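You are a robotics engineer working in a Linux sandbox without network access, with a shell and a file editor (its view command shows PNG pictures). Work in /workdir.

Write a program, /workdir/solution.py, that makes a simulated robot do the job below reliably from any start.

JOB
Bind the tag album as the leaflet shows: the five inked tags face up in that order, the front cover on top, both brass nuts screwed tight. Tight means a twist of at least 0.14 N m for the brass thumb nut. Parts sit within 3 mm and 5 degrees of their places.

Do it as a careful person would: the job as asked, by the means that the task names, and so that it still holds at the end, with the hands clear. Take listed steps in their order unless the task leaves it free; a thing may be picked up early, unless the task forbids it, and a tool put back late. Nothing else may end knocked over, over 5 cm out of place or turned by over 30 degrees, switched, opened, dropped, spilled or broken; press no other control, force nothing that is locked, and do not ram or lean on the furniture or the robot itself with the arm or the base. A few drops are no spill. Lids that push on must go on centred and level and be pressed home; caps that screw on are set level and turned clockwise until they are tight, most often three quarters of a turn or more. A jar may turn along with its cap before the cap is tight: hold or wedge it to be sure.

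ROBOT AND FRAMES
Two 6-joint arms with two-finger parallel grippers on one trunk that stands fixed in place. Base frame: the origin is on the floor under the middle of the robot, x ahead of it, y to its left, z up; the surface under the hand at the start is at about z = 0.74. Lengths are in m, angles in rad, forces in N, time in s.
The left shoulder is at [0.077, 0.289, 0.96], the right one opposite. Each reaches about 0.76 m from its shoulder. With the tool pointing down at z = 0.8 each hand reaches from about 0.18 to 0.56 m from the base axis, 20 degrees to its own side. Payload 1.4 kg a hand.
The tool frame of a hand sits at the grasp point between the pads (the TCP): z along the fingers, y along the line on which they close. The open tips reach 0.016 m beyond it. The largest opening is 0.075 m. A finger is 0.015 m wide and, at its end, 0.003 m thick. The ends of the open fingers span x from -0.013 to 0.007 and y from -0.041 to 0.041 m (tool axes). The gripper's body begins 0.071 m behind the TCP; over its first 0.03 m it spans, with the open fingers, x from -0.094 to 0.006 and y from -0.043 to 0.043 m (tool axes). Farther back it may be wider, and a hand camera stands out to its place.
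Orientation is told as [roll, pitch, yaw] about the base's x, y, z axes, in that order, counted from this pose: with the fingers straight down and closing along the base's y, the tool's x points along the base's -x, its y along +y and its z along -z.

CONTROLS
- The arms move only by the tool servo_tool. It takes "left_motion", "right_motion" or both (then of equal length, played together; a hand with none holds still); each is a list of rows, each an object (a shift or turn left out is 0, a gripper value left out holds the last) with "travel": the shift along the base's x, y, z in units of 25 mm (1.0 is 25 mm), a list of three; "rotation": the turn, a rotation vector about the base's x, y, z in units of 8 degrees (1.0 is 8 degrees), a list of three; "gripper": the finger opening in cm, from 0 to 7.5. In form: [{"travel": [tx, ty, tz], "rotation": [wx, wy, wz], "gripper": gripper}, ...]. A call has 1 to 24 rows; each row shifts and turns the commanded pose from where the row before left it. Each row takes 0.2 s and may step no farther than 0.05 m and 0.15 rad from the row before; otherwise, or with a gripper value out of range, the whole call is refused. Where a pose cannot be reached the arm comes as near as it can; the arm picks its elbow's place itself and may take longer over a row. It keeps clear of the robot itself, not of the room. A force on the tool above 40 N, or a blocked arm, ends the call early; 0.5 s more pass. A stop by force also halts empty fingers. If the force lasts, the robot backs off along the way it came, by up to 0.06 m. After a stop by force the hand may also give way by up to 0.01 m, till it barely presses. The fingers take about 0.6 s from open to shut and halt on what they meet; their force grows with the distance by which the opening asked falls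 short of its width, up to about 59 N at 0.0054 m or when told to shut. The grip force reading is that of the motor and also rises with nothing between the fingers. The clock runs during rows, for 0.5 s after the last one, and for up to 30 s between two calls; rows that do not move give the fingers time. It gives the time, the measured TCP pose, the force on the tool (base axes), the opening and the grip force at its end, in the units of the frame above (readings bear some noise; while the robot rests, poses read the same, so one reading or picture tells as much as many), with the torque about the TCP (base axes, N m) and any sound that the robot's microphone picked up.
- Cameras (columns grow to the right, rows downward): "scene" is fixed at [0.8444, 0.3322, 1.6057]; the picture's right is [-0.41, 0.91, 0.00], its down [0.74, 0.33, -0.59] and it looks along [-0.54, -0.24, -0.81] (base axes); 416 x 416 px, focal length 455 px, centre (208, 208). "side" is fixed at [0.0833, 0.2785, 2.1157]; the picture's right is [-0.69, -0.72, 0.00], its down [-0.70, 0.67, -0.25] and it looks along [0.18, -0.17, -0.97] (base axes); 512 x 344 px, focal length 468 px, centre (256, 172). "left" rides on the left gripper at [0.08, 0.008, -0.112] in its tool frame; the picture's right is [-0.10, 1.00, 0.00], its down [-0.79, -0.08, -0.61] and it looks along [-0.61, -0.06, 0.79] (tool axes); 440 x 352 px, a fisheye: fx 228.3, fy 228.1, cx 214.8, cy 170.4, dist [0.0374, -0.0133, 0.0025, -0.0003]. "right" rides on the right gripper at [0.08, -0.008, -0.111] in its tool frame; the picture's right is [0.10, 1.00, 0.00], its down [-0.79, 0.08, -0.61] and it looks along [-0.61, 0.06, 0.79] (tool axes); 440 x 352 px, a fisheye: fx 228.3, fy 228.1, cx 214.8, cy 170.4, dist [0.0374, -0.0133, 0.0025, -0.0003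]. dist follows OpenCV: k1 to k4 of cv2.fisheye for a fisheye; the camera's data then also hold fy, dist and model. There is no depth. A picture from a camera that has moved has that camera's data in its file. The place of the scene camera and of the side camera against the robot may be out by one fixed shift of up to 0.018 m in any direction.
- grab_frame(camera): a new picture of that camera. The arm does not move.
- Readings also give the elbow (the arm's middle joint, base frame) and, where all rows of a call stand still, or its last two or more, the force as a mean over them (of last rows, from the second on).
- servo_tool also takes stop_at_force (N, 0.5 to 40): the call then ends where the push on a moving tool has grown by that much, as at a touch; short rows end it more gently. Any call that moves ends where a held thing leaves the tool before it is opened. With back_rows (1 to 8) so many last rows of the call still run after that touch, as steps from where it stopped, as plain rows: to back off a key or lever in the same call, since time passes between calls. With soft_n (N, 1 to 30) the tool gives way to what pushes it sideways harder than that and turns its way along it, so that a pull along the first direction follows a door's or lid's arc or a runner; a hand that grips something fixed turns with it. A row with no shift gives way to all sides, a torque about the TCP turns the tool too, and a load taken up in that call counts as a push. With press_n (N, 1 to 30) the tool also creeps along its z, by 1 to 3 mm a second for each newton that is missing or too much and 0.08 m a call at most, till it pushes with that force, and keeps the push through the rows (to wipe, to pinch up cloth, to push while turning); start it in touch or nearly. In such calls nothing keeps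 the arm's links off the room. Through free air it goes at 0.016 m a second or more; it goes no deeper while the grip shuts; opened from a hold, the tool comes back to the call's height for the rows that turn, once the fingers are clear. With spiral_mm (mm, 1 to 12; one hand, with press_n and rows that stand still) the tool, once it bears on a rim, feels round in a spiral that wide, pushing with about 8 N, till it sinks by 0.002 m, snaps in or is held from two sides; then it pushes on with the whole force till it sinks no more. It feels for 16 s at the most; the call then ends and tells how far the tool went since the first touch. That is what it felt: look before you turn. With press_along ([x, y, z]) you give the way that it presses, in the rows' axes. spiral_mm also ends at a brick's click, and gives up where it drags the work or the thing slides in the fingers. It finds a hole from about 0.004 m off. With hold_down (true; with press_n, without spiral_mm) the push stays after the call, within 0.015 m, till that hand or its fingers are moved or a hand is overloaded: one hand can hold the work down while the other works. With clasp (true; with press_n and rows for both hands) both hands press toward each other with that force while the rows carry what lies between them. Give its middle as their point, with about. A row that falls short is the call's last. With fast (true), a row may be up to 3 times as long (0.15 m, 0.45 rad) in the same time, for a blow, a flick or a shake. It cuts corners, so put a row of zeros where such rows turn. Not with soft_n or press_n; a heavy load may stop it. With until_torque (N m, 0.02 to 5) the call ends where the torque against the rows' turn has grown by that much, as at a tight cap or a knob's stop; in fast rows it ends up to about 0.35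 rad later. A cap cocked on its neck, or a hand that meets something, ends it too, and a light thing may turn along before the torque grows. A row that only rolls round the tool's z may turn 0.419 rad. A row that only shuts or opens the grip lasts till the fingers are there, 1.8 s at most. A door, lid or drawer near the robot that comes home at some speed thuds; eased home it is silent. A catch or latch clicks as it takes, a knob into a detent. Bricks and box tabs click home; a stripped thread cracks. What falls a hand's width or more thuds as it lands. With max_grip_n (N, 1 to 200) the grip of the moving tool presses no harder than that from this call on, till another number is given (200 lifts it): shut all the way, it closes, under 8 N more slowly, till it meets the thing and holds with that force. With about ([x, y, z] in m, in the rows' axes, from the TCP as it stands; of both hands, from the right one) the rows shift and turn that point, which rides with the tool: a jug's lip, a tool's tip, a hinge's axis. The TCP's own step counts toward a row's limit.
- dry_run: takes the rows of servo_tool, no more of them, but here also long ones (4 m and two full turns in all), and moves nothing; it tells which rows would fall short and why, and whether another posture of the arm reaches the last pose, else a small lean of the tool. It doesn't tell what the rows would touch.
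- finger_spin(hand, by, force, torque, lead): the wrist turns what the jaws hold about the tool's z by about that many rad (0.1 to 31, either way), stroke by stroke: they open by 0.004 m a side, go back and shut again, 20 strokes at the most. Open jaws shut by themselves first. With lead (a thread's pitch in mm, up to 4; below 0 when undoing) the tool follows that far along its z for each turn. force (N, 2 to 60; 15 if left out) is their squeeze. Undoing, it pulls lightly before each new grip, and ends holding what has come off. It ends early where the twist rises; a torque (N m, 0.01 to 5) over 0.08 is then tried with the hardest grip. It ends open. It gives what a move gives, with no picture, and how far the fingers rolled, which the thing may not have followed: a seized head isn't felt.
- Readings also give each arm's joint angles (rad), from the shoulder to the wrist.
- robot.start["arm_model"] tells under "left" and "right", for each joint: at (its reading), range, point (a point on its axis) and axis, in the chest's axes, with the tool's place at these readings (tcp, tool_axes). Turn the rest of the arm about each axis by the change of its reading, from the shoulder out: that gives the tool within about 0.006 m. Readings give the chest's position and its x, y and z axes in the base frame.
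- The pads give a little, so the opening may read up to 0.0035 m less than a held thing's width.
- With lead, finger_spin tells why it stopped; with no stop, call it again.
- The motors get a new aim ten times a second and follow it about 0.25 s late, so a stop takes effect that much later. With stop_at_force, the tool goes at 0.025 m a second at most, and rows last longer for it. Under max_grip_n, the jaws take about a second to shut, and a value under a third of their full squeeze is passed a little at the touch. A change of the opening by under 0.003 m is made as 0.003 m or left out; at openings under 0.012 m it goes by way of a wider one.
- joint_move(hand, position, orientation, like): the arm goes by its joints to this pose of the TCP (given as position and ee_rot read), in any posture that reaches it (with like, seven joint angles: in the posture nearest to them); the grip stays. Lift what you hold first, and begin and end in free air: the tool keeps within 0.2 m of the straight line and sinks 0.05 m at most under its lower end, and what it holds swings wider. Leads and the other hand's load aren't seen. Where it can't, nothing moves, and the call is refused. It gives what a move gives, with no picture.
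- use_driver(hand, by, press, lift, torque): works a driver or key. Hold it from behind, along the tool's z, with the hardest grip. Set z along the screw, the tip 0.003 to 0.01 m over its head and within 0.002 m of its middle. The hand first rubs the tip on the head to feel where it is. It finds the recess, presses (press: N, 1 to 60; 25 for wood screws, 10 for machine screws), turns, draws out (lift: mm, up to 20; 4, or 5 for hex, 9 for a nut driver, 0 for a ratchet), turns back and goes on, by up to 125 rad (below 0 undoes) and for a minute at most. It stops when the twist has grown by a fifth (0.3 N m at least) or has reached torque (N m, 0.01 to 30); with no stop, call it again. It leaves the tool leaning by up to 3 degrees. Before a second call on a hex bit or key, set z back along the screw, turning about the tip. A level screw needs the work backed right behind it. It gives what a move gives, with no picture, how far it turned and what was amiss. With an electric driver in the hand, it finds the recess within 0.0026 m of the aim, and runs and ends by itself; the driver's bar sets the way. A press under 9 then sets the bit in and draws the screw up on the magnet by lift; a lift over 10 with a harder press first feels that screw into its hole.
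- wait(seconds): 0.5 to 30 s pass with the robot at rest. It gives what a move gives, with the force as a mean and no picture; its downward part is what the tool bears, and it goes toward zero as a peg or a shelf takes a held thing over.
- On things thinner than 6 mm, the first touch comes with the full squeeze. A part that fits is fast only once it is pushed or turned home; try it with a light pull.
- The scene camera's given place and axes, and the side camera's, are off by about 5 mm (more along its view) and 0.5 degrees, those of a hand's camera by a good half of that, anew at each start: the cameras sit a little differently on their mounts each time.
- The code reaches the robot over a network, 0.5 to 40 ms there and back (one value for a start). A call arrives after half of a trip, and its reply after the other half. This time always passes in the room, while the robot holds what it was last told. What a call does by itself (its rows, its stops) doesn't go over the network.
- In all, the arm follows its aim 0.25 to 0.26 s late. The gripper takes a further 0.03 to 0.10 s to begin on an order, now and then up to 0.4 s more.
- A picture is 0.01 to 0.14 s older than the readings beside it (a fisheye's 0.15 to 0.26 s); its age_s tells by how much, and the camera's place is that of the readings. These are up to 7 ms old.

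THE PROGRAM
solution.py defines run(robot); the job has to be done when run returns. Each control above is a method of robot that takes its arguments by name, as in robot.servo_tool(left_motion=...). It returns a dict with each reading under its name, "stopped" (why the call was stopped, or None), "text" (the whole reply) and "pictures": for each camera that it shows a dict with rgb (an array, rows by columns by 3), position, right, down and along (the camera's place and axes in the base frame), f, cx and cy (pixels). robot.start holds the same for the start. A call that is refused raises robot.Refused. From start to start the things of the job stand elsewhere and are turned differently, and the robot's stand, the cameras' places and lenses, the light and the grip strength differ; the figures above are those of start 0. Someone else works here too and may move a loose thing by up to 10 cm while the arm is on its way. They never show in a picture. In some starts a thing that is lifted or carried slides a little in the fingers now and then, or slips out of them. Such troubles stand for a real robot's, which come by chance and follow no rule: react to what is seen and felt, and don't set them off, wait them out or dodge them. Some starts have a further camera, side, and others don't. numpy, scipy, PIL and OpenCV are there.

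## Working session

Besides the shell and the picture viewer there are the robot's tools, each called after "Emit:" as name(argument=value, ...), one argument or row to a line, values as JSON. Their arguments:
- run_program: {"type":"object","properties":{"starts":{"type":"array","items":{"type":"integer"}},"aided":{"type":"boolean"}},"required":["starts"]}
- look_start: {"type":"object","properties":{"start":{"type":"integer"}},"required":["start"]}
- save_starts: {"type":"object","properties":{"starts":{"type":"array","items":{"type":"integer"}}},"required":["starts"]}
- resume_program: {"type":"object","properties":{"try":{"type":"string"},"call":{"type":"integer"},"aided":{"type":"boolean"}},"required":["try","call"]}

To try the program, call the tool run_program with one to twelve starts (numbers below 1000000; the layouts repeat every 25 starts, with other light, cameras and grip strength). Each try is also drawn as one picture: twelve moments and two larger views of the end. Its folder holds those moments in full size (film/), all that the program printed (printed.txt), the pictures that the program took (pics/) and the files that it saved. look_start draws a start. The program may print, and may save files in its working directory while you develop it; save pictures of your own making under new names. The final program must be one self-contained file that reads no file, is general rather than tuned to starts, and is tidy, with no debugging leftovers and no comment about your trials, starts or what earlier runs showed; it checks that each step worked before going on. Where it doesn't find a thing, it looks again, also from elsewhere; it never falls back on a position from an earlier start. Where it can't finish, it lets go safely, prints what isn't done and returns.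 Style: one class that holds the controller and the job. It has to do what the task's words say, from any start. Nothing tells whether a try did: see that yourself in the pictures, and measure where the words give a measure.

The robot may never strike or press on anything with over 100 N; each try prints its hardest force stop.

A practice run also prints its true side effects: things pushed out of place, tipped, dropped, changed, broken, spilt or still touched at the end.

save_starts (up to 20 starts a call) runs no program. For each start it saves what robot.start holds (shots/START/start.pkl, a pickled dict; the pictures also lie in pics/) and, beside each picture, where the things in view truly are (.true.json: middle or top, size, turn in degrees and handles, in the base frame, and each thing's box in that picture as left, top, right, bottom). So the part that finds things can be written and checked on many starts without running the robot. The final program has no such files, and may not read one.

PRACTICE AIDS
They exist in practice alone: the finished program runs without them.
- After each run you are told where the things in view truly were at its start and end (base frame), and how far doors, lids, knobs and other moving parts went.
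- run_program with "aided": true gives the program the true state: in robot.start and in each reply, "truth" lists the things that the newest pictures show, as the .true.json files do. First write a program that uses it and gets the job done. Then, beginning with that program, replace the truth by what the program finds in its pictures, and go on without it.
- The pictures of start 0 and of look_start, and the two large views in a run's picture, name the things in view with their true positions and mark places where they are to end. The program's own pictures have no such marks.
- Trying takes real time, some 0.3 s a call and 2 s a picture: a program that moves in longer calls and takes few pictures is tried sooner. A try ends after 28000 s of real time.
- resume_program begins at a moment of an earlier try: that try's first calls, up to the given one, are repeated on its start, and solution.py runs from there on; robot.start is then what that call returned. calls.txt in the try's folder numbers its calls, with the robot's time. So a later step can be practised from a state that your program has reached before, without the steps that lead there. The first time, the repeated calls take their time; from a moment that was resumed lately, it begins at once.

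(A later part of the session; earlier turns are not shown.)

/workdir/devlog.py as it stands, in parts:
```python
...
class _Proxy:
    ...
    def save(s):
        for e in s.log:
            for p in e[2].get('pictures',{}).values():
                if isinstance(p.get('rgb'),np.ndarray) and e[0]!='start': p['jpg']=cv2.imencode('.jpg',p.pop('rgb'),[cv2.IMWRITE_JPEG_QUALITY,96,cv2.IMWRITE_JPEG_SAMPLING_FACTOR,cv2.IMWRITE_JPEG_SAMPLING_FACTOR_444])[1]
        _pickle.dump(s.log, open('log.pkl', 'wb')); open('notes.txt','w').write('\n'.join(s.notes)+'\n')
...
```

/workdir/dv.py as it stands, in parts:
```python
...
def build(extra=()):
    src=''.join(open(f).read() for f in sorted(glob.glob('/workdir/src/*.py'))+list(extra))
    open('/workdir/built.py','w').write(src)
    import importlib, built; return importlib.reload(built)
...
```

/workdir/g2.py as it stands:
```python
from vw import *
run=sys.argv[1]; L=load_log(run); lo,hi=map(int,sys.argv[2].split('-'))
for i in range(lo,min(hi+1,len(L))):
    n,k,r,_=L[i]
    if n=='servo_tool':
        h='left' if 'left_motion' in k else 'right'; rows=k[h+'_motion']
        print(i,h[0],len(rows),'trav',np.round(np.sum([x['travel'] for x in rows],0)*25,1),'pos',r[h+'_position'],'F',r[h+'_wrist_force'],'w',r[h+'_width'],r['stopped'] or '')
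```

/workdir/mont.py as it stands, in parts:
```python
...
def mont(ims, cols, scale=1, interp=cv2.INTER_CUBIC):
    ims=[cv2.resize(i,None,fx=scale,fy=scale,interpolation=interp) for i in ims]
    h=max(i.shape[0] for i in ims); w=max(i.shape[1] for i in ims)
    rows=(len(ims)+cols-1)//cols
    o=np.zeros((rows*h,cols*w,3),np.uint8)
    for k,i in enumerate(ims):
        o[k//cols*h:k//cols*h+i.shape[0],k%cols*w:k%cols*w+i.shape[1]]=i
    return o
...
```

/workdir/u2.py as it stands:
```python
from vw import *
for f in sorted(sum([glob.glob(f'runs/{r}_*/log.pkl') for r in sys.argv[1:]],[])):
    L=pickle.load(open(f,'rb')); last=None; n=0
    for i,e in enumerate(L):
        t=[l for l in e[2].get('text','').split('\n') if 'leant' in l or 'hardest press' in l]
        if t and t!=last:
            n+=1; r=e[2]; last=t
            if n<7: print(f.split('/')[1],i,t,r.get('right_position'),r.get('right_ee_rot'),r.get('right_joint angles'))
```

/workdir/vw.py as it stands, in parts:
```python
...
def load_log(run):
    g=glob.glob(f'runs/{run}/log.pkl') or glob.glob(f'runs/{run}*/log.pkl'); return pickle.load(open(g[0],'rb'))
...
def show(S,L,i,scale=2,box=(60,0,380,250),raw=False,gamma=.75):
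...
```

```bash
cd /workdir && cat mk.py full.py exp22.py s2.py; cat vw.py | head -50; cat t6.py
```

```text
"""mk.py exp.py [run call]: builds solution.py for a practice run, optionally with the state at a grab_frame call embedded; mk.py final: the tidy program"""
import sys,glob,pickle,zlib,base64,numpy as np
from dv import *
src=''.join(open(f).read() for f in sorted(glob.glob('src/*.py')))
if sys.argv[1]=='final':
    open('solution.py','w').write(''.join(l for l in src.splitlines(True) if not l.rstrip().endswith('#D'))+'\ndef run(robot):\n    AlbumBinder(robot).run()\n'); sys.exit()
src+=open('devlog.py').read()
if len(sys.argv)>2:
    L=pickle.load(open(glob.glob(f'runs/{sys.argv[2]}/log.pkl')[0],'rb')); i=int(sys.argv[3]); m=dict(L[i][3]); m.pop('edges')
    st=dict(L[0][2]); st['pictures']={k:{a:b for a,b in p.items() if a!='rgb'} for k,p in st['pictures'].items()}
    reading=[r for n,k,r,_ in L[:i+1] if 'left_position' in r][-1]; reading={k:v for k,v in reading.items() if k!='pictures'}
    src+='BLOB=%r\n'%base64.b64encode(zlib.compress(pickle.dumps((st,m,reading))))
open('solution.py','w').write(src+open(sys.argv[1]).read())

def run(robot):
    guarded(robot,lambda p:Dev(p).run())

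class Dropper(Dev):
    plan=None
    def take(s,name,*a):
        s.count=None
        Dev.take(s,name,*a)
        if name in s.plan: s.count=s.plan.pop(name)
    def send(s,commands,grip=None,**o):
        if s.held() and getattr(s,'count',None) is not None and grip is None:
            s.count-=1
            if s.count<0:
                s.count=None; n=s.held(); k=max(1,int(len(commands)*s.rng.uniform(.2,1)))
                Dev.send(s,commands[:k]); s.say('DROP',n,s.tool()[:3,3]*1000)
                Dev.send(s,[s.arm.command]*3,min(.075,s.read('width')+.008)); Dev.send(s,[s.arm.command]*3,0.0)
                s.forget(n); raise RuntimeError('dropped '+n)
        Dev.send(s,commands,grip,**o)
    def release(s,o):
        s.count=None; Dev.release(s,o)
    def steps(s):
        yield s.use,'left'
        for h in('right','left'): yield s.survey,h
        for n in LEAVES: yield s.add_leaf,n
def run(robot):
    def job(p):
        b=Dropper(p); b.rng=np.random.default_rng(int(1e4*sum(np.abs(p.start['left_joint angles']))))
        b.plan={n:int(b.rng.integers(1,7)) for n in b.rng.choice(LEAVES,4,replace=False)}; b.plan[BACK]=99
        b.run()
    guarded(robot,job)
from vw import *
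def tr(L,i,key):
    for k in range(i,max(i-8,0),-1):
        T={t['name']:t for t in L[k][2].get('truth',[])}
        a=[t for n,t in T.items() if key in n and 'board' not in n]; 
        if a:
            t=a[0]; s='%s y%d t%d'%(t['centre'],t['yaw'],t['tilt'])
            if 'album back' in T: B=T['album back']; s+=' rel %s'%(np.round((np.array(t['centre'])-B['centre'])[:2]*1000).astype(int))
            return s
    return ''
for r in sys.argv[1:]:
    L=load_log(r); print('==',r); cur=None; n=0
    for l in open(f'runs/{r}/notes.txt'):
        w=l.split()
        if len(w)<4: continue
        if w[3]=='==' and w[4]=='add_leaf': cur=w[5] if w[5]!='front' else 'front cover'; n=0
        if w[3] in('DROP','fell','rub','MISHAP','covers') or n and w[3] in('grip','seated'):
            n+=1
            if n<26: print(' '.join([w[0]]+w[3:])[:90].replace('np.float64',''),'|',tr(L,int(w[0]),cur) if w[3] in('fell','grip') else '')
import sys; from dv import *
def load_log(run):
    g=glob.glob(f'runs/{run}/log.pkl') or glob.glob(f'runs/{run}*/log.pkl'); return pickle.load(open(g[0],'rb'))
def restore(S,L,i):
    import copy
    class B(S.AlbumBinder):
        def say(s,*a): print('  ',*a)
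    b=B(types.SimpleNamespace(start=L[0][2])); m=L[i][3]
    b.reading=[r for n,k,r,_ in L[:i+1] if 'left_position' in r][-1]
    b.__dict__.update(copy.deepcopy(m['state']))
    for h,d in m['arms'].items(): b.arms[h].__dict__.update(copy.deepcopy(d))
    b.arm=b.arms[m['hand']]; p=dict(L[i][2]['pictures'][m['hand']])
    if 'jpg' in p: p['rgb']=cv2.imdecode(p['jpg'],1)
    return b,b.make_view(p),m
def replay(S,L,i):
    j=max(k for k in range(i) if L[k][0]=='grab_frame' and isinstance(L[k][3],dict))
    b,v,m=restore(S,L,j)
    for k in range(j+1,i):
        if 'left_position' in L[k][2]: b.note(L[k][2])
    p=dict(L[i][2]['pictures'][b.arm.hand])
    if 'jpg' in p: p['rgb']=cv2.imdecode(p['jpg'],1)
    return b,b.make_view(p)
def overlay(S,b,v,scale=2,box=(0,0,440,300),label=''):
    im=cv2.resize((255*(np.clip(v.image*np.median(b.arm.woods,axis=0)/128,0,255)/255.)**.75).astype(np.uint8),None,fx=scale,fy=scale,interpolation=cv2.INTER_CUBIC)
    P=lambda u:tuple(int(round(x)) for x in np.clip(((np.asarray(u,float)+.5)*scale-.5)*8,-1e6,1e6))
    for n,m in v.edges.items():
        for s,g in zip(v.strips.get(n,[]),m): cv2.line(im,P(s[1]),P(s[-2]),(0,255,255) if g else (255,0,0),1,cv2.LINE_AA,3)
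    x0,y0,x1,y1=[int(t*scale) for t in box]; im=im[y0:y1,x0:x1].copy(); cv2.putText(im,str(label),(4,18),0,.6,(255,255,0),2); return im
def show(S,L,i,scale=2,box=(60,0,380,250),raw=False,gamma=.75):
    b,v,m=restore(S,L,i)
    im=cv2.resize((255*(np.clip(v.image*np.median(b.arm.woods,axis=0)/128,0,255)/255.)**gamma).astype(np.uint8),None,fx=scale,fy=scale,interpolation=cv2.INTER_CUBIC)
    P=lambda u:tuple(int(round(x)) for x in np.clip(((np.asarray(u,float)+.5)*scale-.5)*8,-1e6,1e6))
    if not raw:
        for n,(st,good) in m['edges'].items():
            for s,g in zip(st,good): cv2.line(im,P(s[0]),P(s[1]),(0,255,255) if g else (255,0,0),1,cv2.LINE_AA,3)
        if S.BACK in b.places:
            for p in S.POSTS: cv2.circle(im,P(b.pixels(v,S.apply(b.in_tool(S.BACK),[*p,S.POST_HEIGHT]))),10,(255,255,255),-1,cv2.LINE_AA,3)
        n=b.held()
        if n:
            for p in (S.POSTS if n in S.LEAVES else [(0,0)]): cv2.circle(im,P(b.pixels(v,S.apply(b.in_tool(n),[*p,0]))),20,(0,255,0),1,cv2.LINE_AA,3)
    x0,y0,x1,y1=[int(t*scale) for t in box]; im=im[y0:y1,x0:x1].copy(); cv2.putText(im,str(i),(4,18),0,.6,(255,255,0),2); return im
if __name__=='__main__':
    import argparse; A=argparse.ArgumentParser(); A.add_argument('run'); A.add_argument('calls'); A.add_argument('-s',type=float,default=1.3); A.add_argument('-c',type=int,default=3); A.add_argument('-b',default='60,0,380,250'); A.add_argument('-r',action='store_true'); A.add_argument('-v',action='store_true'); a=A.parse_args()
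    S=build(); L=load_log(a.run); idx=[]
    for t in a.calls.split(','):
        lo,hi=(t.split('-')*2)[:2]; idx+=[i for i in range(int(lo),min(int(hi)+1,len(L))) if L[i][0]=='grab_frame' and isinstance(L[i][3],dict)]
    if a.v:
        for i in idx: print(i,{k:(round(x[1].mean(),2),len(x[1])) for k,x in L[i][3]['edges'].items()})
    save('v/a.png',mont([show(S,L,i,a.s,[int(x) for x in a.b.split(',')],a.r) for i in idx],a.c))
from vw import *
run=sys.argv[1]; L=load_log(run); lo,hi=map(int,sys.argv[2].split('-')); last={}
for i in range(lo,hi+1):
    s=''
    for t in L[i][2].get('truth',[]):
        if any(k in t['name'] for k in sys.argv[3:]):
            v=(tuple(t['centre']),t['yaw'],t['tilt'])
            if v not in last.get(t['name'],[])[-2:]: s+=' | %s %s y%d t%d'%(t['name'].replace('album','').strip()[:6],t['centre'],t['yaw'],t['tilt']); last.setdefault(t['name'],[]).append(v)
    if s: print(i,s)
```

```bash
cd /workdir && export OMP_NUM_THREADS=1 && cat devlog.py && python s2.py 036_start13 036_start12 | cut -c1-170; python u2.py 036 | tail -15
```

```text
import pickle as _pickle, time as _time, traceback as _tb
class _Proxy:
    def __init__(s, robot):
        s._r = robot; s.start = robot.start; s.Refused = robot.Refused; s.log = [('start', {}, robot.start, None)]; s.tag = None; s.notes=[]
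    def __getattr__(s, name):
        f = getattr(s._r, name)
        def call(**k):
            r = f(**k)
            if 'pictures' in r and name!='grab_frame': r['pictures']={}
            s.log.append((name, k, r, s.tag))
            if r.get('stopped') or any(w in r['text'] for w in ('reach','leant','heard')): s.notes.append('%d ! %s %s %s'%(len(s.log) - 1, name, r.get('stopped'), [l for l in r['text'].split('\n') if any(w in l for w in ('reach','leant','heard'))]))
            return r
        return call
    def save(s):
        for e in s.log:
            for p in e[2].get('pictures',{}).values():
                if isinstance(p.get('rgb'),np.ndarray) and e[0]!='start': p['jpg']=cv2.imencode('.jpg',p.pop('rgb'),[cv2.IMWRITE_JPEG_QUALITY,96,cv2.IMWRITE_JPEG_SAMPLING_FACTOR,cv2.IMWRITE_JPEG_SAMPLING_FACTOR_444])[1]
        _pickle.dump(s.log, open('log.pkl', 'wb')); open('notes.txt','w').write('\n'.join(s.notes)+'\n')
np.set_printoptions(precision=1, suppress=True, linewidth=200, legacy='1.25')
_NAMES={'album back':BACK,'album front cover':COVER,'album tag board':'left board','album cover board':'right board',**{c+' album tag':c+' tag' for c in('blue','green','yellow','orange','pink')}}
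_STATE=('places','carriers','hints','spread','origin','misjudged','handled','stack','turned','twists','felt','press')
class Dev(AlbumBinder):
    def say(s,*a): s.robot.notes.append('%d %.0fs %s '%(len(s.robot.log)-1,s.reading['time_s'],s.arm.hand[0])+' '.join(str(x) for x in a))
    def look(s,*a,**k):
        v=AlbumBinder.look(s,*a,**k); s.snap(v); return v
    def persist(s,step,*a):
        s.say('==',step.__name__,*a); return AlbumBinder.persist(s,step,*a)
    def snap(s,v):
        import copy
        s.robot.log[-1]=s.robot.log[-1][:3]+(dict(state=copy.deepcopy({k:getattr(s,k) for k in _STATE}),opening=v.opening,hand=s.arm.hand,
            arms={h:copy.deepcopy({k:x for k,x in vars(a).items() if k not in('known','axes','points','rest','limits','zero')}) for h,a in s.arms.items()},
            edges={n:(v.strips[n][:,[1,-2]].astype(np.float16),m) for n,m in v.edges.items() if len(m) and len(m)==len(v.strips[n])}),)
def resume(p,blob):
    import base64,zlib
    st,m,reading=_pickle.loads(zlib.decompress(base64.b64decode(blob)))
    p.start=st; p.log[0]=('start',{},st,None); b=Dev(p); b.reading=reading
    b.__dict__.update(m['state'])
    for h,d in m['arms'].items(): b.arms[h].__dict__.update(d)
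    b.arm=b.arms[m['hand']]
    return b
def guarded(robot,job):
    p=_Proxy(robot); t=_time.process_time()
    try: job(p)
    except Exception: _tb.print_exc()
    finally: p.save(); print('calls',len(p.log),'pictures',sum(e[0]=='grab_frame' for e in p.log),'cpu %.0f'%(_time.process_time()-t))
== 036_start13
111 DROP green tag [371.5 -35.1 799.9] | 
113 MISHAP dropped green tag | 
119 fell green tag True [ 4.2 31.4] [381.1 -53.7 758.9] | [0.375, -0.038, 0.76] y-87 t24 rel [-1  2]
131 fell green tag True [ 1.9 36.3] [387.8 -73.8 758.1] | [0.379, -0.056, 0.76] y-86 t22 rel [0 1]
143 fell green tag False [-0.3 -7.4] [386.5 -96.2 752.3] | [0.381, -0.069, 0.75] y-85 t0 rel [0 0]
156 grip green tag 0.0536 15.2 | [0.381, -0.07, 0.75] y-85 t0 rel [ 0 -1]
168 MISHAP the album back is no longer where it was | 
177 MISHAP the album back is no longer where it was | 
181 MISHAP the right arm stopped early (stopped in row 7 (right hand): the held thing left | 
186 fell green tag True [ 0.2 56.3] [391.4 -77.6 760.6] | [0.38, -0.065, 0.763] y-85 t37 rel [0 1]
198 fell green tag False [-0.5 9.1] [ 393.4 -108.7 753. ] | [0.384, -0.097, 0.75] y-86 t0 rel [  3 -31]
209 grip green tag 0.053 15.2 | [0.384, -0.098, 0.749] y-86 t0 rel [  3 -32]
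233 seated green tag 0.98 [-2.6 0.1 -0.3 -0.6 1.1 -8. ] | 
305 DROP orange tag [386.2 -74. 785.4] | 
307 MISHAP dropped orange tag | 
313 fell orange tag True [-2.2 -8.1] [388.2 -93.8 757.5] | [0.383, -0.079, 0.754] y-86 t0 rel [  3 -15]
314 covers [290, 263, 253, 248] | 
327 grip orange tag 0.0533 14.2 | [0.383, -0.08, 0.754] y-85 t0 rel [  3 -16]
351 seated orange tag 0.85 [ -0.4 0.1 -5. -6.5 -12.5 2.2] | 
351 MISHAP the orange tag does not lie flat on the album | 
355 fell orange tag True [-1.1 -3.9] [380.2 -95.5 759.3] | [0.374, -0.084, 0.754] y-85 t0 rel [ -6 -20]
356 covers [289, 278, 272, 266] | 
368 MISHAP the album back is no longer where it was | 
372 fell orange tag False [-0.3 -4.9] [378.2 -94.9 761.4] | [0.374, -0.084, 0.754] y-85 t0 rel [ -6 -20]
397 MISHAP the album back is nowhere to be seen | 
402 fell orange tag False [-0.7 -4.3] [374.1 -95.6 759.6] | [0.374, -0.084, 0.754] y-85 t0 rel [ -6 -20]
427 MISHAP the album back is nowhere to be seen | 
432 fell orange tag False [ 0.8 -1.5] [366.8 -95.2 759.6] | [0.374, -0.084, 0.754] y-85 t0 rel [ -6 -20]
457 MISHAP the album back is nowhere to be seen | 
462 fell orange tag False [ -2.5 -13.5] [ 362.2 -100.9 759.4] | [0.374, -0.084, 0.754] y-85 t0 rel [ -6 -20]
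487 MISHAP the album back is nowhere to be seen | 
492 fell orange tag False [ -1.8 -14.2] [ 356.2 -102.8 758.8] | [0.374, -0.084, 0.754] y-85 t0 rel [ -6 -20]
517 MISHAP the album back is nowhere to be seen | 
522 fell orange tag False [-0.5 -4.4] [ 354.3 -103.4 758.2] | [0.374, -0.084, 0.754] y-85 t0 rel [ -6 -20]
547 MISHAP the album back is nowhere to be seen | 
552 fell orange tag False [-0.5 -3.3] [353.9 -97.8 761.7] | [0.374, -0.084, 0.754] y-85 t0 rel [ -6 -20]
577 MISHAP the album back is nowhere to be seen | 
== 036_start12
80 DROP blue tag [363.5 -50.9 776.7] | 
82 MISHAP dropped blue tag | 
88 fell blue tag True [-0.4 0.3] [378.2 -51.7 756.2] | [0.375, -0.045, 0.747] y-90 t0 rel [0 0]
89 covers [52, 26, 20, 15] | 
101 fell blue tag True [0.2 0.2] [378.1 -55.8 757.1] | [0.375, -0.045, 0.747] y-90 t0 rel [-1  0]
102 covers [56, 24, 17, 16] | 
104 seated blue tag 0.91 [ -0.7 -0. 2.7 19.1 -14.4 -6. ] | 
205 DROP orange tag [360.2 50.1 818.3] | 
207 MISHAP dropped orange tag | 
212 fell orange tag False [-2.3 26.8] [346.7 50.9 757.3] | [0.359, 0.054, 0.754] y-89 t17 rel [-15  97]
224 fell orange tag False [-2.9 19.5] [343.4 30.3 758. ] | [0.361, 0.034, 0.748] y-88 t14 rel [-13  77]
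237 grip orange tag 0.053 16.0 | [0.361, 0.033, 0.748] y-88 t12 rel [-13  76]
260 seated orange tag 1.0 [-0.1 -0. -0.5 2.2 -3.1 -2.5] | 
293 DROP pink tag [381.4 -50. 786.9] | 
295 MISHAP dropped pink tag | 
300 fell pink tag True [-1.8 4.4] [374.1 -49.7 760.4] | [0.371, -0.04, 0.757] y-90 t0 rel [-1  1]
301 covers [20, 20, 14, 14] | 
313 fell pink tag True [-1.9 1.5] [373.9 -51.9 759.5] | [0.371, -0.04, 0.757] y-90 t0 rel [-1  1]
314 covers [53, 49, 45, 42] | 
316 seated pink tag 0.98 [-1.1 0.4 0.5 9.9 22.6 1.4] | 
340 DROP front cover [369.7 -53.3 793.4] | 
342 MISHAP dropped front cover | 
347 fell front cover True [-3.7 -0.6] [370.5 -67.9 761.9] | [0.371, -0.056, 0.76] y-90 t0 rel [ -1 -15]
348 covers [128, 84, 56, 45] | 
362 fell front cover True [-4. -0.4] [366.7 -71.4 761.1] | [0.371, -0.056, 0.76] y-90 t0 rel [ -1 -15]
363 covers [148, 105, 63, 63] | 
378 grip front cover 0.0571 15.4 | [0.371, -0.056, 0.76] y-90 t1 rel [ -1 -15]
388 MISHAP the album back is not where it was | 
398 MISHAP the album back is not where it was | 
406 fell front cover True [-3.9 4.9] [366.6 -65.6 761.8] | [0.367, -0.053, 0.76] y-90 t0 rel [ -5 -17]
407 covers [204, 157, 126, 112] | 
422 grip front cover 0.0571 15.8 | [0.367, -0.053, 0.76] y-90 t0 rel [ -5 -17]
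434 MISHAP the album back is not where it was | 
439 MISHAP the right arm stopped early (stopped in row 11 (right hand): the held thing lef | 
443 fell front cover True [-0.8 23.8] [367.8 -54.7 762.9] | [0.363, -0.038, 0.768] y-89 t16 rel [-9 -2]
456 grip front cover 0.0574 14.6 | [0.363, -0.044, 0.766] y-89 t17 rel [-9 -8]
468 MISHAP the album back is not where it was | 
476 fell front cover True [-0.2 24.6] [365.9 -57. 762.7] | [0.362, -0.044, 0.766] y-89 t17 rel [-10  -9]
489 grip front cover 0.0257 14.6 | [0.362, -0.034, 0.76] y-88 t1 rel [-10 -14]
489 MISHAP the fingers missed the front cover | 
494 fell front cover True [-2.6 -1.2] [362.4 -45.8 761.4] | [0.362, -0.033, 0.76] y-88 t0 rel [-10 -13]
495 covers [64, 26, 0, 0] | 
507 fell front cover True [-2.4 -3.8] [360.3 -50.6 760.5] | [0.362, -0.033, 0.76] y-88 t0 rel [-10 -13]
508 covers [64, 28, 12, 2] | 
510 seated front cover 0.87 [ 0.1 0.9 -0. -36.4 23.9 -4. ] | 
```

```bash
cd /workdir && export OMP_NUM_THREADS=1 && grep -v "settle\| try \|signs\|refit" runs/036_start13/notes.txt | head -50 | cut -c1-200; python t6.py 036_start13 60-115 back blue green
```

```text
0 0s r == use left
1 2s l == survey right
14 28s r calibrate [-1.8 -0.7  1.8] 0.03
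14 28s r == survey left
27 52s l calibrate [1.4 1.5 1.1] 0.02
27 52s l == add_leaf blue tag
30 60s r shift 1 0.15 0.8999999999999997 [0. 0.]
37 70s r grip album back 0.0031 57.2
59 109s l leaf grip 0 0.35 0.0074
66 118s l grip blue tag 0.0533 15.4
81 133s l lower 0 [ 3.3 -2.3  6.3  3.3 -2.5  7. ] 0.0 0 [-0.2, 0.0, -0.9]
83 136s l lower 1 [ 1.2 -0.   0.2  1.2 -0.1  0.1] 0.3 0 [-3.4, 3.1, 3.4]
85 137s l lower 2 [ 0.8 -0.  -0.   0.8 -0.1 -0.2] 0.3 1 [-2.3, 1.0, 3.1]
87 139s l lower 3 [-0.5  0.6 -6.8 -0.6  0.8 -7.6] 0.4 0 [-0.5, 0.3, 1.8]
89 141s l lower 4 [ -0.3   1.6 -15.3  -0.3   1.7 -16.4] 0.6 0 [0.5, -0.5, 3.5]
93 145s l seated blue tag 0.69 [-0.6  0.1 -0.2  3.5  4.6 -2.1]
93 145s l == add_leaf green tag
96 150s l leaf grip 0 0.35 0.0074
103 159s l grip green tag 0.0533 15.2
111 168s l DROP green tag [371.5 -35.1 799.9]
113 174s l MISHAP dropped green tag
119 186s r fell green tag True [ 4.2 31.4] [381.1 -53.7 758.9]
119 186s r poke green tag 0.027 0.35
131 204s r fell green tag True [ 1.9 36.3] [387.8 -73.8 758.1]
131 204s r poke green tag 0.027 0.35
143 223s r fell green tag False [-0.3 -7.4] [386.5 -96.2 752.3]
146 226s r leaf grip 0 0.35 -0.003
156 239s r grip green tag 0.0536 15.2
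168 256s r MISHAP the album back is no longer where it was
177 268s r MISHAP the album back is no longer where it was
181 ! servo_tool stopped in row 7 (right hand): the held thing left the tool; the commanded pose is now the measured one []
181 279s r MISHAP the right arm stopped early (stopped in row 7 (right hand): the held thing left the tool; the commanded pose is now the measured one)
186 287s r fell green tag True [ 0.2 56.3] [391.4 -77.6 760.6]
186 287s r poke green tag 0.027 0.35
198 305s r fell green tag False [-0.5  9.1] [ 393.4 -108.7  753. ]
201 308s r leaf grip 0 0.35 -0.003
209 319s r grip green tag 0.053 15.2
225 337s r lower 0 [3.6 2.  5.7 3.6 1.2 6.7] 0.0 0 [0.0, 0.0, -0.4]
227 340s r lower 1 [-1.2 -0.6 -4.4 -1.2 -1.6 -5.1] 0.8 0 [-1.7, 0.1, 1.8]
229 342s r lower 2 [ -1.6  -1.1 -15.   -1.6  -2.2 -16.1] 1.5 0 [-0.4, 0.3, 1.5]
233 346s r seated green tag 0.98 [-2.6  0.1 -0.3 -0.6  1.1 -8. ]
233 346s r == add_leaf yellow tag
239 359s l leaf grip 0 0.35 0.0074
246 368s l grip yellow tag 0.0533 15.9
261 383s l lower 0 [ 2.9 -2.3  6.9  2.9 -2.4  7.7] 0.0 0 [-2.3, 2.8, 0.0]
263 385s l lower 1 [ 0.5  1.  -2.6  0.5  0.9 -2.7] 0.4 0 [-0.4, 0.1, 2.0]
265 387s l lower 2 [ 0.4  1.1 -2.7  0.4  0.7 -2.8] 0.4 1 [-1.0, 1.0, 1.6]
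267 388s l lower 3 [-1.   3.4 -8.9 -1.   3.2 -9.5] 0.4 0 [-0.3, 0.2, 1.4]
269 390s l lower 4 [ -0.6   3.2 -10.6  -0.6   2.6 -11.1] 0.6 0 [0.6, 1.4, 3.7]
271 392s l lower 5 [ -0.6   3.1 -10.7  -0.6   2.5 -11.2] 0.5 1 [-0.6, 1.1, 4.6]
60  | back [0.375, -0.04, 0.755] y-86 t0 | blue   [0.401, 0.201, 0.757] y-107 t0 | green  [0.533, 0.161, 0.757] y-107 t0
66  | blue   [0.401, 0.201, 0.758] y-107 t1
68  | blue   [0.397, 0.201, 0.794] y-107 t1
70  | blue   [0.389, 0.085, 0.802] y-96 t1
72  | blue   [0.375, -0.037, 0.812] y-86 t1
74  | blue   [0.375, -0.039, 0.789] y-86 t0
76  | blue   [0.377, -0.041, 0.777] y-86 t0
78  | blue   [0.378, -0.042, 0.778] y-86 t1
82  | back [0.376, -0.04, 0.755] y-86 t0 | blue   [0.377, -0.04, 0.771] y-86 t0
83  | blue   [0.376, -0.04, 0.771] y-86 t0
84  | blue   [0.376, -0.04, 0.77] y-86 t0
86  | back [0.375, -0.038, 0.755] y-86 t0 | blue   [0.374, -0.038, 0.763] y-86 t1
88  | back [0.374, -0.037, 0.755] y-86 t0 | blue   [0.374, -0.037, 0.754] y-86 t1
90  | back [0.376, -0.042, 0.755] y-88 t0 | blue   [0.375, -0.042, 0.747] y-88 t0
92  | back [0.376, -0.04, 0.755] y-87 t0 | blue   [0.375, -0.04, 0.747] y-88 t0
105  | green  [0.53, 0.162, 0.791] y-107 t1
107  | green  [0.45, 0.068, 0.798] y-97 t1
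109  | green  [0.377, -0.037, 0.811] y-87 t0
111  | green  [0.374, -0.037, 0.793] y-87 t1
112  | green  [0.375, -0.038, 0.76] y-87 t24
```

```bash
cd /workdir && export OMP_NUM_THREADS=1 && python t6.py 036_start13 120-330 back blue green yellow | cut -c1-190 | awk 'NR%2==1' | head -70
```

```text
120  | back [0.376, -0.04, 0.755] y-87 t0 | blue   [0.375, -0.04, 0.747] y-88 t0 | green  [0.375, -0.038, 0.76] y-87 t24 | yellow [0.376, 0.118, 0.757] y-107 t0
129  | green  [0.379, -0.056, 0.76] y-86 t22
156  | blue   [0.38, -0.07, 0.747] y-86 t0 | green  [0.381, -0.07, 0.75] y-85 t0
160  | blue   [0.377, -0.073, 0.804] y-86 t1 | green  [0.377, -0.072, 0.807] y-85 t1
163  | blue   [0.307, 0.085, 0.835] y-52 t13 | green  [0.307, 0.086, 0.837] y-51 t13
167  | blue   [0.366, 0.09, 0.834] y-56 t7 | green  [0.367, 0.091, 0.836] y-55 t7
170  | blue   [0.273, 0.065, 0.799] y-48 t13 | green  [0.274, 0.066, 0.802] y-47 t13
174  | blue   [0.279, -0.006, 0.833] y-60 t13 | green  [0.28, -0.005, 0.835] y-59 t13
179  | blue   [0.378, -0.07, 0.784] y-85 t1 | green  [0.379, -0.07, 0.786] y-84 t1
181  | back [0.381, -0.07, 0.755] y-85 t0 | blue   [0.379, -0.065, 0.771] y-86 t65 | green  [0.379, -0.066, 0.773] y-80 t65
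183  | blue   [0.379, -0.061, 0.763] y-85 t37 | green  [0.38, -0.065, 0.763] y-85 t37
209  | blue   [0.381, -0.078, 0.747] y-85 t0 | green  [0.384, -0.098, 0.749] y-86 t0
213  | green  [0.381, -0.099, 0.806] y-86 t0
216  | green  [0.327, -0.011, 0.806] y-67 t7
220  | green  [0.38, -0.08, 0.787] y-85 t1
224  | green  [0.384, -0.076, 0.778] y-86 t1
228  | green  [0.379, -0.079, 0.757] y-85 t1
246  | yellow [0.376, 0.118, 0.758] y-107 t1
250  | yellow [0.378, 0.023, 0.803] y-96 t0
254  | yellow [0.381, -0.08, 0.787] y-86 t1
258  | yellow [0.384, -0.082, 0.778] y-86 t0
262  | yellow [0.382, -0.078, 0.768] y-85 t1
268  | blue   [0.381, -0.077, 0.75] y-85 t11 | green  [0.379, -0.079, 0.752] y-86 t11 | yellow [0.381, -0.076, 0.759] y-85 t2
280  | green  [0.379, -0.079, 0.75] y-86 t0 | yellow [0.38, -0.077, 0.752] y-86 t0
329  | yellow [0.38, -0.082, 0.752] y-85 t0
```

```bash
cd /workdir && export OMP_NUM_THREADS=1 && python vw.py 036_start13 119,143,168,186,198,214,225,229,233 -s 1.2 -c 3
```

```text
(no output)
```

View /workdir/v/a.png

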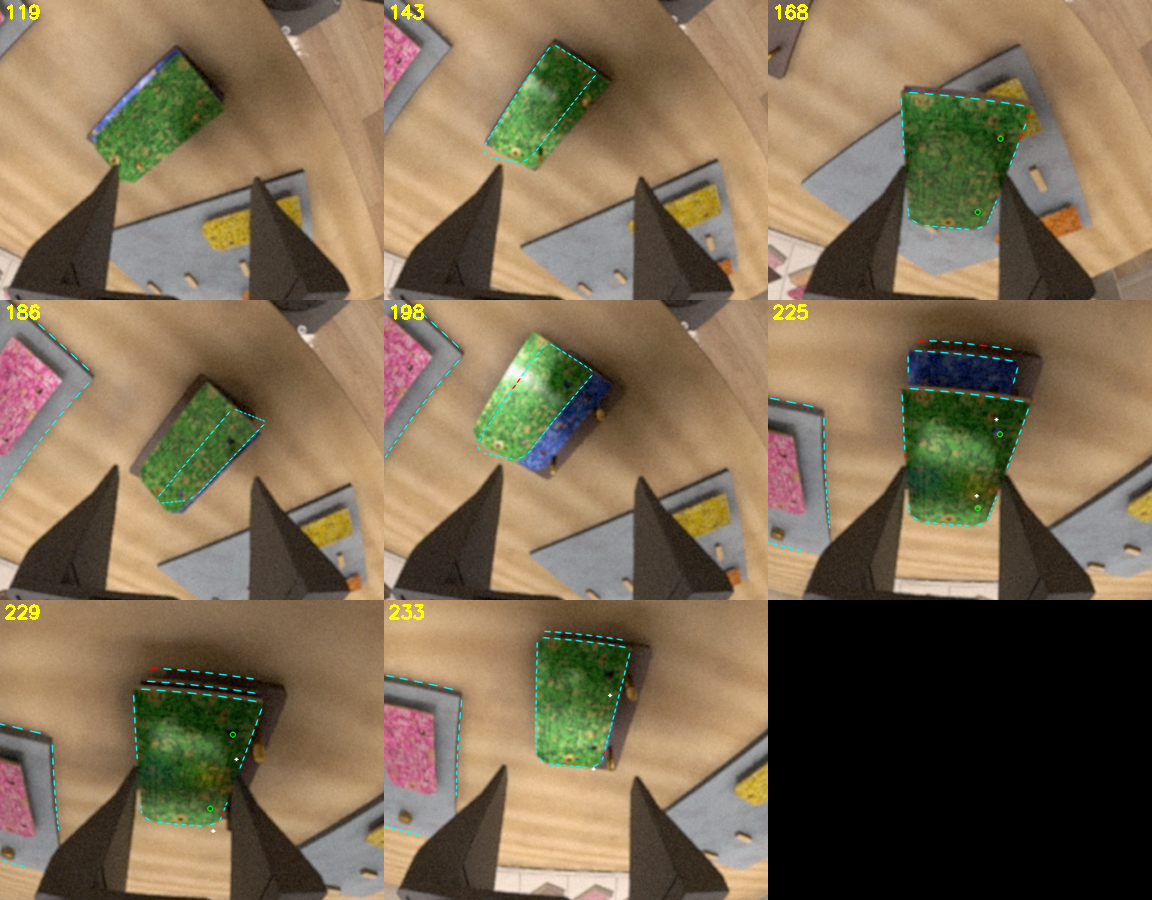

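```bash
cd /workdir && export OMP_NUM_THREADS=1 && python s2.py 036_start3 036_start11 036_start16 | cut -c1-150
```

```text
== 036_start3
68 DROP blue tag [376.7 17.3 821.2] | 
70 MISHAP dropped blue tag | 
74 fell blue tag True [-1.1 46.4] [383.9 23.4 761.2] | [0.379, 0.014, 0.76] y-91 t27 rel [0 2]
86 fell blue tag True [-2.6 33.3] [384.3 6.6 761.6] | [0.378, -0.006, 0.758] y-90 t21 rel [0 1]
98 fell blue tag True [0.2 2.9] [383.6 -5.8 754.6] | [0.378, -0.025, 0.747] y-92 t0 rel [0 0]
99 covers [216, 195, 194, 189] | 
113 grip blue tag 0.0531 14.0 | [0.377, -0.027, 0.747] y-94 t0 rel [-1  0]
138 MISHAP the right arm stopped early (stopped in row 6 (right hand): the held thing left | 
143 fell blue tag True [-0.2 45.4] [373.6 -41.9 761.3] | [0.378, -0.028, 0.76] y-96 t28 rel [1 1]
155 fell blue tag True [ 2.8 49.7] [375.4 -43. 757.9] | [0.377, -0.032, 0.761] y-95 t31 rel [-1 -2]
167 fell blue tag True [ 1.8 46.7] [378.7 -46.3 757.5] | [0.38, -0.035, 0.76] y-96 t29 rel [ 2 -5]
179 fell blue tag True [ 0.7 46.5] [379.3 -46.1 759.7] | [0.38, -0.035, 0.76] y-96 t29 rel [ 2 -6]
191 fell blue tag True [ 0.8 46.2] [380.8 -46. 759.5] | [0.382, -0.035, 0.76] y-96 t28 rel [ 4 -6]
207 fell blue tag True [ 1.1 46.5] [383.1 -45.9 759.3] | [0.384, -0.036, 0.76] y-96 t28 rel [ 6 -7]
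217 MISHAP the blue tag does not lie level | 
221 fell blue tag True [-0.3 46.7] [377.9 -50.4 761.6] | [0.384, -0.036, 0.76] y-96 t28 rel [ 6 -7]
235 fell blue tag True [-1.2 41.1] [381. -49. 758.6] | [0.386, -0.038, 0.757] y-96 t25 rel [  7 -10]
247 fell blue tag True [ 4.7 69.2] [383.4 -51.7 756.7] | [0.387, -0.045, 0.759] y-96 t42 rel [  8 -18]
261 fell blue tag True [-1.2 0.4] [383.1 -47.4 750.3] | [0.388, -0.039, 0.747] y-96 t0 rel [  8 -13]
262 covers [484, 392, 344, 297] | 
274 MISHAP the album back is no longer where it was | 
278 fell blue tag False [-2.6 1.9] [380.2 -56.5 752.5] | [0.388, -0.039, 0.747] y-96 t0 rel [  8 -13]
303 MISHAP the album back is nowhere to be seen | 
308 fell blue tag False [-0.8 0.2] [384.2 -53.8 756.7] | [0.388, -0.039, 0.747] y-96 t0 rel [  8 -13]
333 MISHAP the album back is nowhere to be seen | 
== 036_start11
107 DROP green tag [393.3 -62.2 823.5] | 
109 MISHAP dropped green tag | 
114 fell green tag True [-1.1 53.3] [386. -72.3 759.8] | [0.396, -0.069, 0.763] y-91 t31 rel [6 1]
126 fell green tag True [-1.6 1.2] [383. -92. 752.3] | [0.395, -0.089, 0.75] y-97 t0 rel [  5 -19]
127 covers [299, 233, 203, 172] | 
140 grip green tag 0.053 14.8 | [0.395, -0.088, 0.75] y-97 t0 rel [  5 -17]
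144 MISHAP the right arm stopped early (stopped in row 4 (right hand): the held thing left | 
148 fell green tag True [-1.9 0.2] [ 374.6 -100. 756. ] | [0.391, -0.095, 0.75] y-96 t0 rel [  1 -24]
149 covers [438, 386, 363, 334] | 
162 grip green tag 0.053 14.6 | [0.391, -0.094, 0.75] y-96 t0 rel [  1 -23]
184 seated green tag 0.98 [-1.3 0. 0.9 5. -5.6 2.3] | 
213 DROP yellow tag [391.6 -73.6 777.4] | 
215 MISHAP dropped yellow tag | 
221 fell yellow tag True [0.9 1.5] [384. -80.1 757.1] | [0.389, -0.071, 0.752] y-90 t0 rel [0 1]
222 covers [0, 0, 0, 0] | 
234 fell yellow tag True [-0.3 0.6] [384. -81.9 758.3] | [0.389, -0.071, 0.752] y-90 t0 rel [0 1]
235 covers [0, 0, 0, 0] | 
237 seated yellow tag 1.0 [-0.9 -0.3 0.9 22.7 -2.8 4.1] | 
288 MISHAP the left arm stopped early (stopped in row 1 (left hand): the force on the tool | 
295 fell orange tag True [-0.4 -0.3] [380.1 -79.8 757.7] | [0.388, -0.068, 0.754] y-91 t0 rel [0 0]
296 covers [219, 209, 197, 195] | 
309 grip orange tag 0.0536 14.7 | [0.388, -0.07, 0.754] y-91 t0 rel [0 0]
323 MISHAP the album back is no longer where it was | 
334 MISHAP the album back is no longer where it was | 
338 MISHAP the right arm stopped early (stopped in row 7 (right hand): the held thing left | 
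343 fell orange tag True [ 1.9 30.2] [ 379.9 -113.6 756.8] | [0.388, -0.103, 0.751] y-92 t21 rel [  1 -33]
355 fell orange tag False [ 1. 12.] [ 378. -137.2 755.1] | [0.387, -0.122, 0.747] y-93 t12 rel [  0 -52]
370 grip orange tag 0.053 14.3 | [0.387, -0.125, 0.746] y-93 t11 rel [  0 -55]
377 MISHAP the right arm stopped early (stopped in row 8 (right hand): the held thing left | 
381 fell orange tag False [ 5. -19.6] [345.5 -37.7 751.8] | [0.357, -0.019, 0.746] y-91 t10 rel [-30  51]
390 grip album back 0.0 40.5 | [0.357, -0.019, 0.746] y-91 t10 rel [-30  51]
390 MISHAP the fingers missed the album back | 
395 fell orange tag False [ -2.4 -13.1] [347. -33.6 756.7] | [0.357, -0.019, 0.746] y-91 t10 rel [-30  51]
406 grip album back 0.0 40.7 | [0.357, -0.019, 0.746] y-91 t10 rel [-30  51]
406 MISHAP the fingers missed the album back | 
411 fell orange tag False [ 3.2 -40.8] [344. -38. 754.] | [0.357, -0.019, 0.746] y-91 t10 rel [-30  51]
439 MISHAP the hand does not come to rest at the orange tag | 
444 fell orange tag False [ 0.8 -2.2] [368.1 0.8 755.6] | [0.378, 0.015, 0.749] y-94 t0 rel [-25  54]
457 grip album back 0.0 41.0 | [0.378, 0.015, 0.749] y-94 t0 rel [-25  54]
457 MISHAP the fingers missed the album back | 
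463 fell orange tag False [ 0.7 -3.4] [378.1 14.2 756.2] | [0.378, 0.015, 0.749] y-94 t0 rel [-25  54]
475 grip album back 0.0 40.7 | [0.378, 0.015, 0.749] y-94 t0 rel [-25  54]
475 MISHAP the fingers missed the album back | 
== 036_start16
127 DROP green tag [370.3 -31.4 820.4] | 
129 MISHAP dropped green tag | 
134 fell green tag True [ 0.9 45.8] [375.6 -27.6 759.8] | [0.377, -0.025, 0.762] y-90 t29 rel [-2  0]
146 fell green tag True [-0.7 -2.4] [374.8 -47.3 753.2] | [0.378, -0.04, 0.75] y-93 t0 rel [ -1 -15]
147 covers [207, 158, 138, 112] | 
160 grip green tag 0.0533 15.0 | [0.378, -0.04, 0.75] y-92 t0 rel [ -2 -15]
184 seated green tag 0.98 [ -1. -0.1 0.6 9.4 -14.6 -2.3] | 
211 DROP yellow tag [391.2 -37.3 782.5] | 
213 MISHAP dropped yellow tag | 
219 fell yellow tag True [0. 0.8] [386.1 -62.1 757.4] | [0.379, -0.051, 0.752] y-95 t0 rel [  1 -12]
220 covers [129, 81, 61, 39] | 
232 fell yellow tag True [-1.4 7.3] [385. -62.2 758.2] | [0.379, -0.051, 0.752] y-95 t0 rel [  1 -12]
233 covers [142, 97, 76, 53] | 
246 grip yellow tag 0.0533 15.6 | [0.379, -0.05, 0.752] y-95 t1 rel [  1 -13]
282 seated yellow tag 0.94 [ -2.3 0.1 2.8 -2.2 -12.1 1.3] | 
317 DROP orange tag [373.3 -47.1 776. ] | 
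319 MISHAP dropped orange tag | 
325 fell orange tag True [0.9 0.8] [386. -52.2 758. ] | [0.375, -0.039, 0.754] y-95 t0 rel [-1  0]
326 covers [240, 232, 225, 216] | 
341 grip orange tag 0.0536 16.4 | [0.375, -0.042, 0.754] y-95 t0 rel [-1  0]
353 MISHAP the album back is no longer where it was | 
362 MISHAP the album back is no longer where it was | 
366 MISHAP the right arm stopped early (stopped in row 7 (right hand): the held thing left | 
371 fell orange tag True [ 3.1 31.5] [379.6 -89.9 757.4] | [0.369, -0.076, 0.751] y-95 t22 rel [ -7 -34]
385 fell orange tag False [ 0.7 24.3] [ 379.7 -106.1 753.7] | [0.369, -0.092, 0.746] y-95 t9 rel [ -7 -52]
398 grip orange tag 0.0533 14.7 | [0.368, -0.091, 0.745] y-95 t9 rel [ -8 -51]
410 MISHAP the album back is not where it was | 
422 MISHAP the album back is no longer where it was | 
430 fell orange tag False [-1. 18.5] [ 368.7 -107.3 755. ] | [0.366, -0.093, 0.747] y-95 t12 rel [-10 -57]
447 grip orange tag 0.0529 15.6 | [0.365, -0.096, 0.746] y-95 t10 rel [-11 -60]
500 MISHAP the hand does not come to rest at the album back | 
547 MISHAP the hand does not come to rest at the album back | 
572 MISHAP the album back is not where it was | 
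576 MISHAP the right arm stopped early (stopped in row 5 (right hand): the held thing left | 
```

```bash
cd /workdir && export OMP_NUM_THREADS=1 && grep -v "settle\| try \|signs\|refit" runs/036_start11/notes.txt | awk '$1>=237 && $1<=296' | cut -c1-250; python g2.py 036_start11 276-290 | cut -c1-200; python t6.py 036_start11 260-292 back orange yellow | cut -c1-200
```

```text
237 342s r seated yellow tag 1.0 [-0.9 -0.3  0.9 22.7 -2.8  4.1]
237 342s r == add_leaf orange tag
243 358s l leaf grip 0 0.35 0.0074
252 369s l grip orange tag 0.0534 14.7
275 392s l lower 0 [ 3.6 -2.3  6.8  3.6 -2.3  7.4] 0.0 0 [-0.5, 0.1, -1.0]
277 394s l lower 1 [-0.2  1.5 -4.8 -0.2  1.8 -5. ] 0.5 0 [-1.5, 1.6, 1.2]
279 396s l lower 2 [-0.3  2.  -9.3 -0.3  2.4 -9.5] 0.7 0 [-0.5, -0.5, 4.8]
281 397s l lower 3 [-0.4  1.9 -9.2 -0.4  2.2 -9.4] 0.7 1 [-1.2, 1.3, 6.6]
283 398s l lower 4 [-0.3  2.  -9.5 -0.3  2.2 -9.7] 0.7 2 [-2.4, 3.4, 9.0]
285 400s l lower 5 [-0.3  1.9 -9.5 -0.3  2.1 -9.6] 0.7 3 [-0.8, 1.5, 10.8]
287 401s l lower 6 [-0.2  2.  -9.7 -0.2  2.2 -9.9] 0.7 4 [0.1, -0.2, 12.5]
288 ! servo_tool stopped in row 1 (left hand): the force on the tool passed its limit at 40 N (the readings are from after the stop); the commanded pose is now the measured one []
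288 402s l MISHAP the left arm stopped early (stopped in row 1 (left hand): the force on the tool passed its limit at 40 N (the readings are from after the stop); the commanded pose is now the measured one)
295 416s r fell orange tag True [-0.4 -0.3] [380.1 -79.8 757.7]
296 416s r covers [219, 209, 197, 195]
276 l 7 trav [ -6.9   8.1 -27.4] pos [0.3878, -0.0781, 0.7786] F [-1.5, 1.6, 1.2] w 0.0534 
278 l 5 trav [ -1.7   0.7 -13.1] pos [0.3877, -0.0777, 0.7742] F [-0.5, -0.5, 4.8] w 0.0534 
280 l 4 trav [ 0.2 -0.2 -0.3] pos [0.3875, -0.0779, 0.774] F [-1.2, 1.3, 6.6] w 0.0534 
282 l 4 trav [-4.3  3.3 -6.1] pos [0.3867, -0.0786, 0.7731] F [-2.4, 3.4, 9.0] w 0.0534 
284 l 4 trav [-2.9  3.1 -5.2] pos [0.3865, -0.0787, 0.7728] F [-0.8, 1.5, 10.8] w 0.0534 
286 l 4 trav [-4.   2.9 -5.5] pos [0.3861, -0.0788, 0.7727] F [0.1, -0.2, 12.5] w 0.0534 
288 l 3 trav [0. 0. 0.] pos [0.3841, -0.0744, 0.7632] F [-0.8, 1.7, 5.2] w 0.0702 stopped in row 1 (left hand): the force on the tool passed its limit at 40 N (the readings are from after the stop); t
289 l 3 trav [0. 0. 0.] pos [0.384, -0.0728, 0.7637] F [-0.5, -0.4, 3.2] w 0.0747 
290 l 10 trav [ 0.   1.1 65. ] pos [0.3823, -0.0701, 0.8205] F [-1.8, 1.9, -1.0] w 0.075 
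260  | back [0.389, -0.072, 0.755] y-90 t0 | yellow [0.389, -0.071, 0.752] y-90 t0 | orange [0.389, -0.073, 0.814] y-90 t0
262  | orange [0.389, -0.071, 0.788] y-90 t0
264  | orange [0.392, -0.074, 0.78] y-90 t1
272  | orange [0.392, -0.074, 0.779] y-90 t1
276  | back [0.389, -0.071, 0.755] y-90 t0 | orange [0.389, -0.07, 0.766] y-90 t1
278  | yellow [0.389, -0.07, 0.752] y-90 t0 | orange [0.389, -0.07, 0.762] y-90 t1
288  | back [0.389, -0.07, 0.755] y-90 t0 | orange [0.388, -0.07, 0.754] y-90 t0
290  | back [0.388, -0.068, 0.755] y-91 t0 | yellow [0.389, -0.068, 0.752] y-91 t0 | orange [0.388, -0.068, 0.754] y-91 t0
```

```bash
cd /workdir && export OMP_NUM_THREADS=1 && cat > cv2v.py <<'E'
from vw import *
S=build(); ims=[]
for a in sys.argv[1:]:
    r,i=a.split(':'); L=load_log(r); ims.append(show(S,L,int(i),1.0,(0,0,440,300)))
save('v/a.png',mont(ims,3))
E
python cv2v.py 036_start3:99 036_start11:296 036_start16:326 036_start16:220 036_start12:495 036_start11:287
```

```text
(no output)
```

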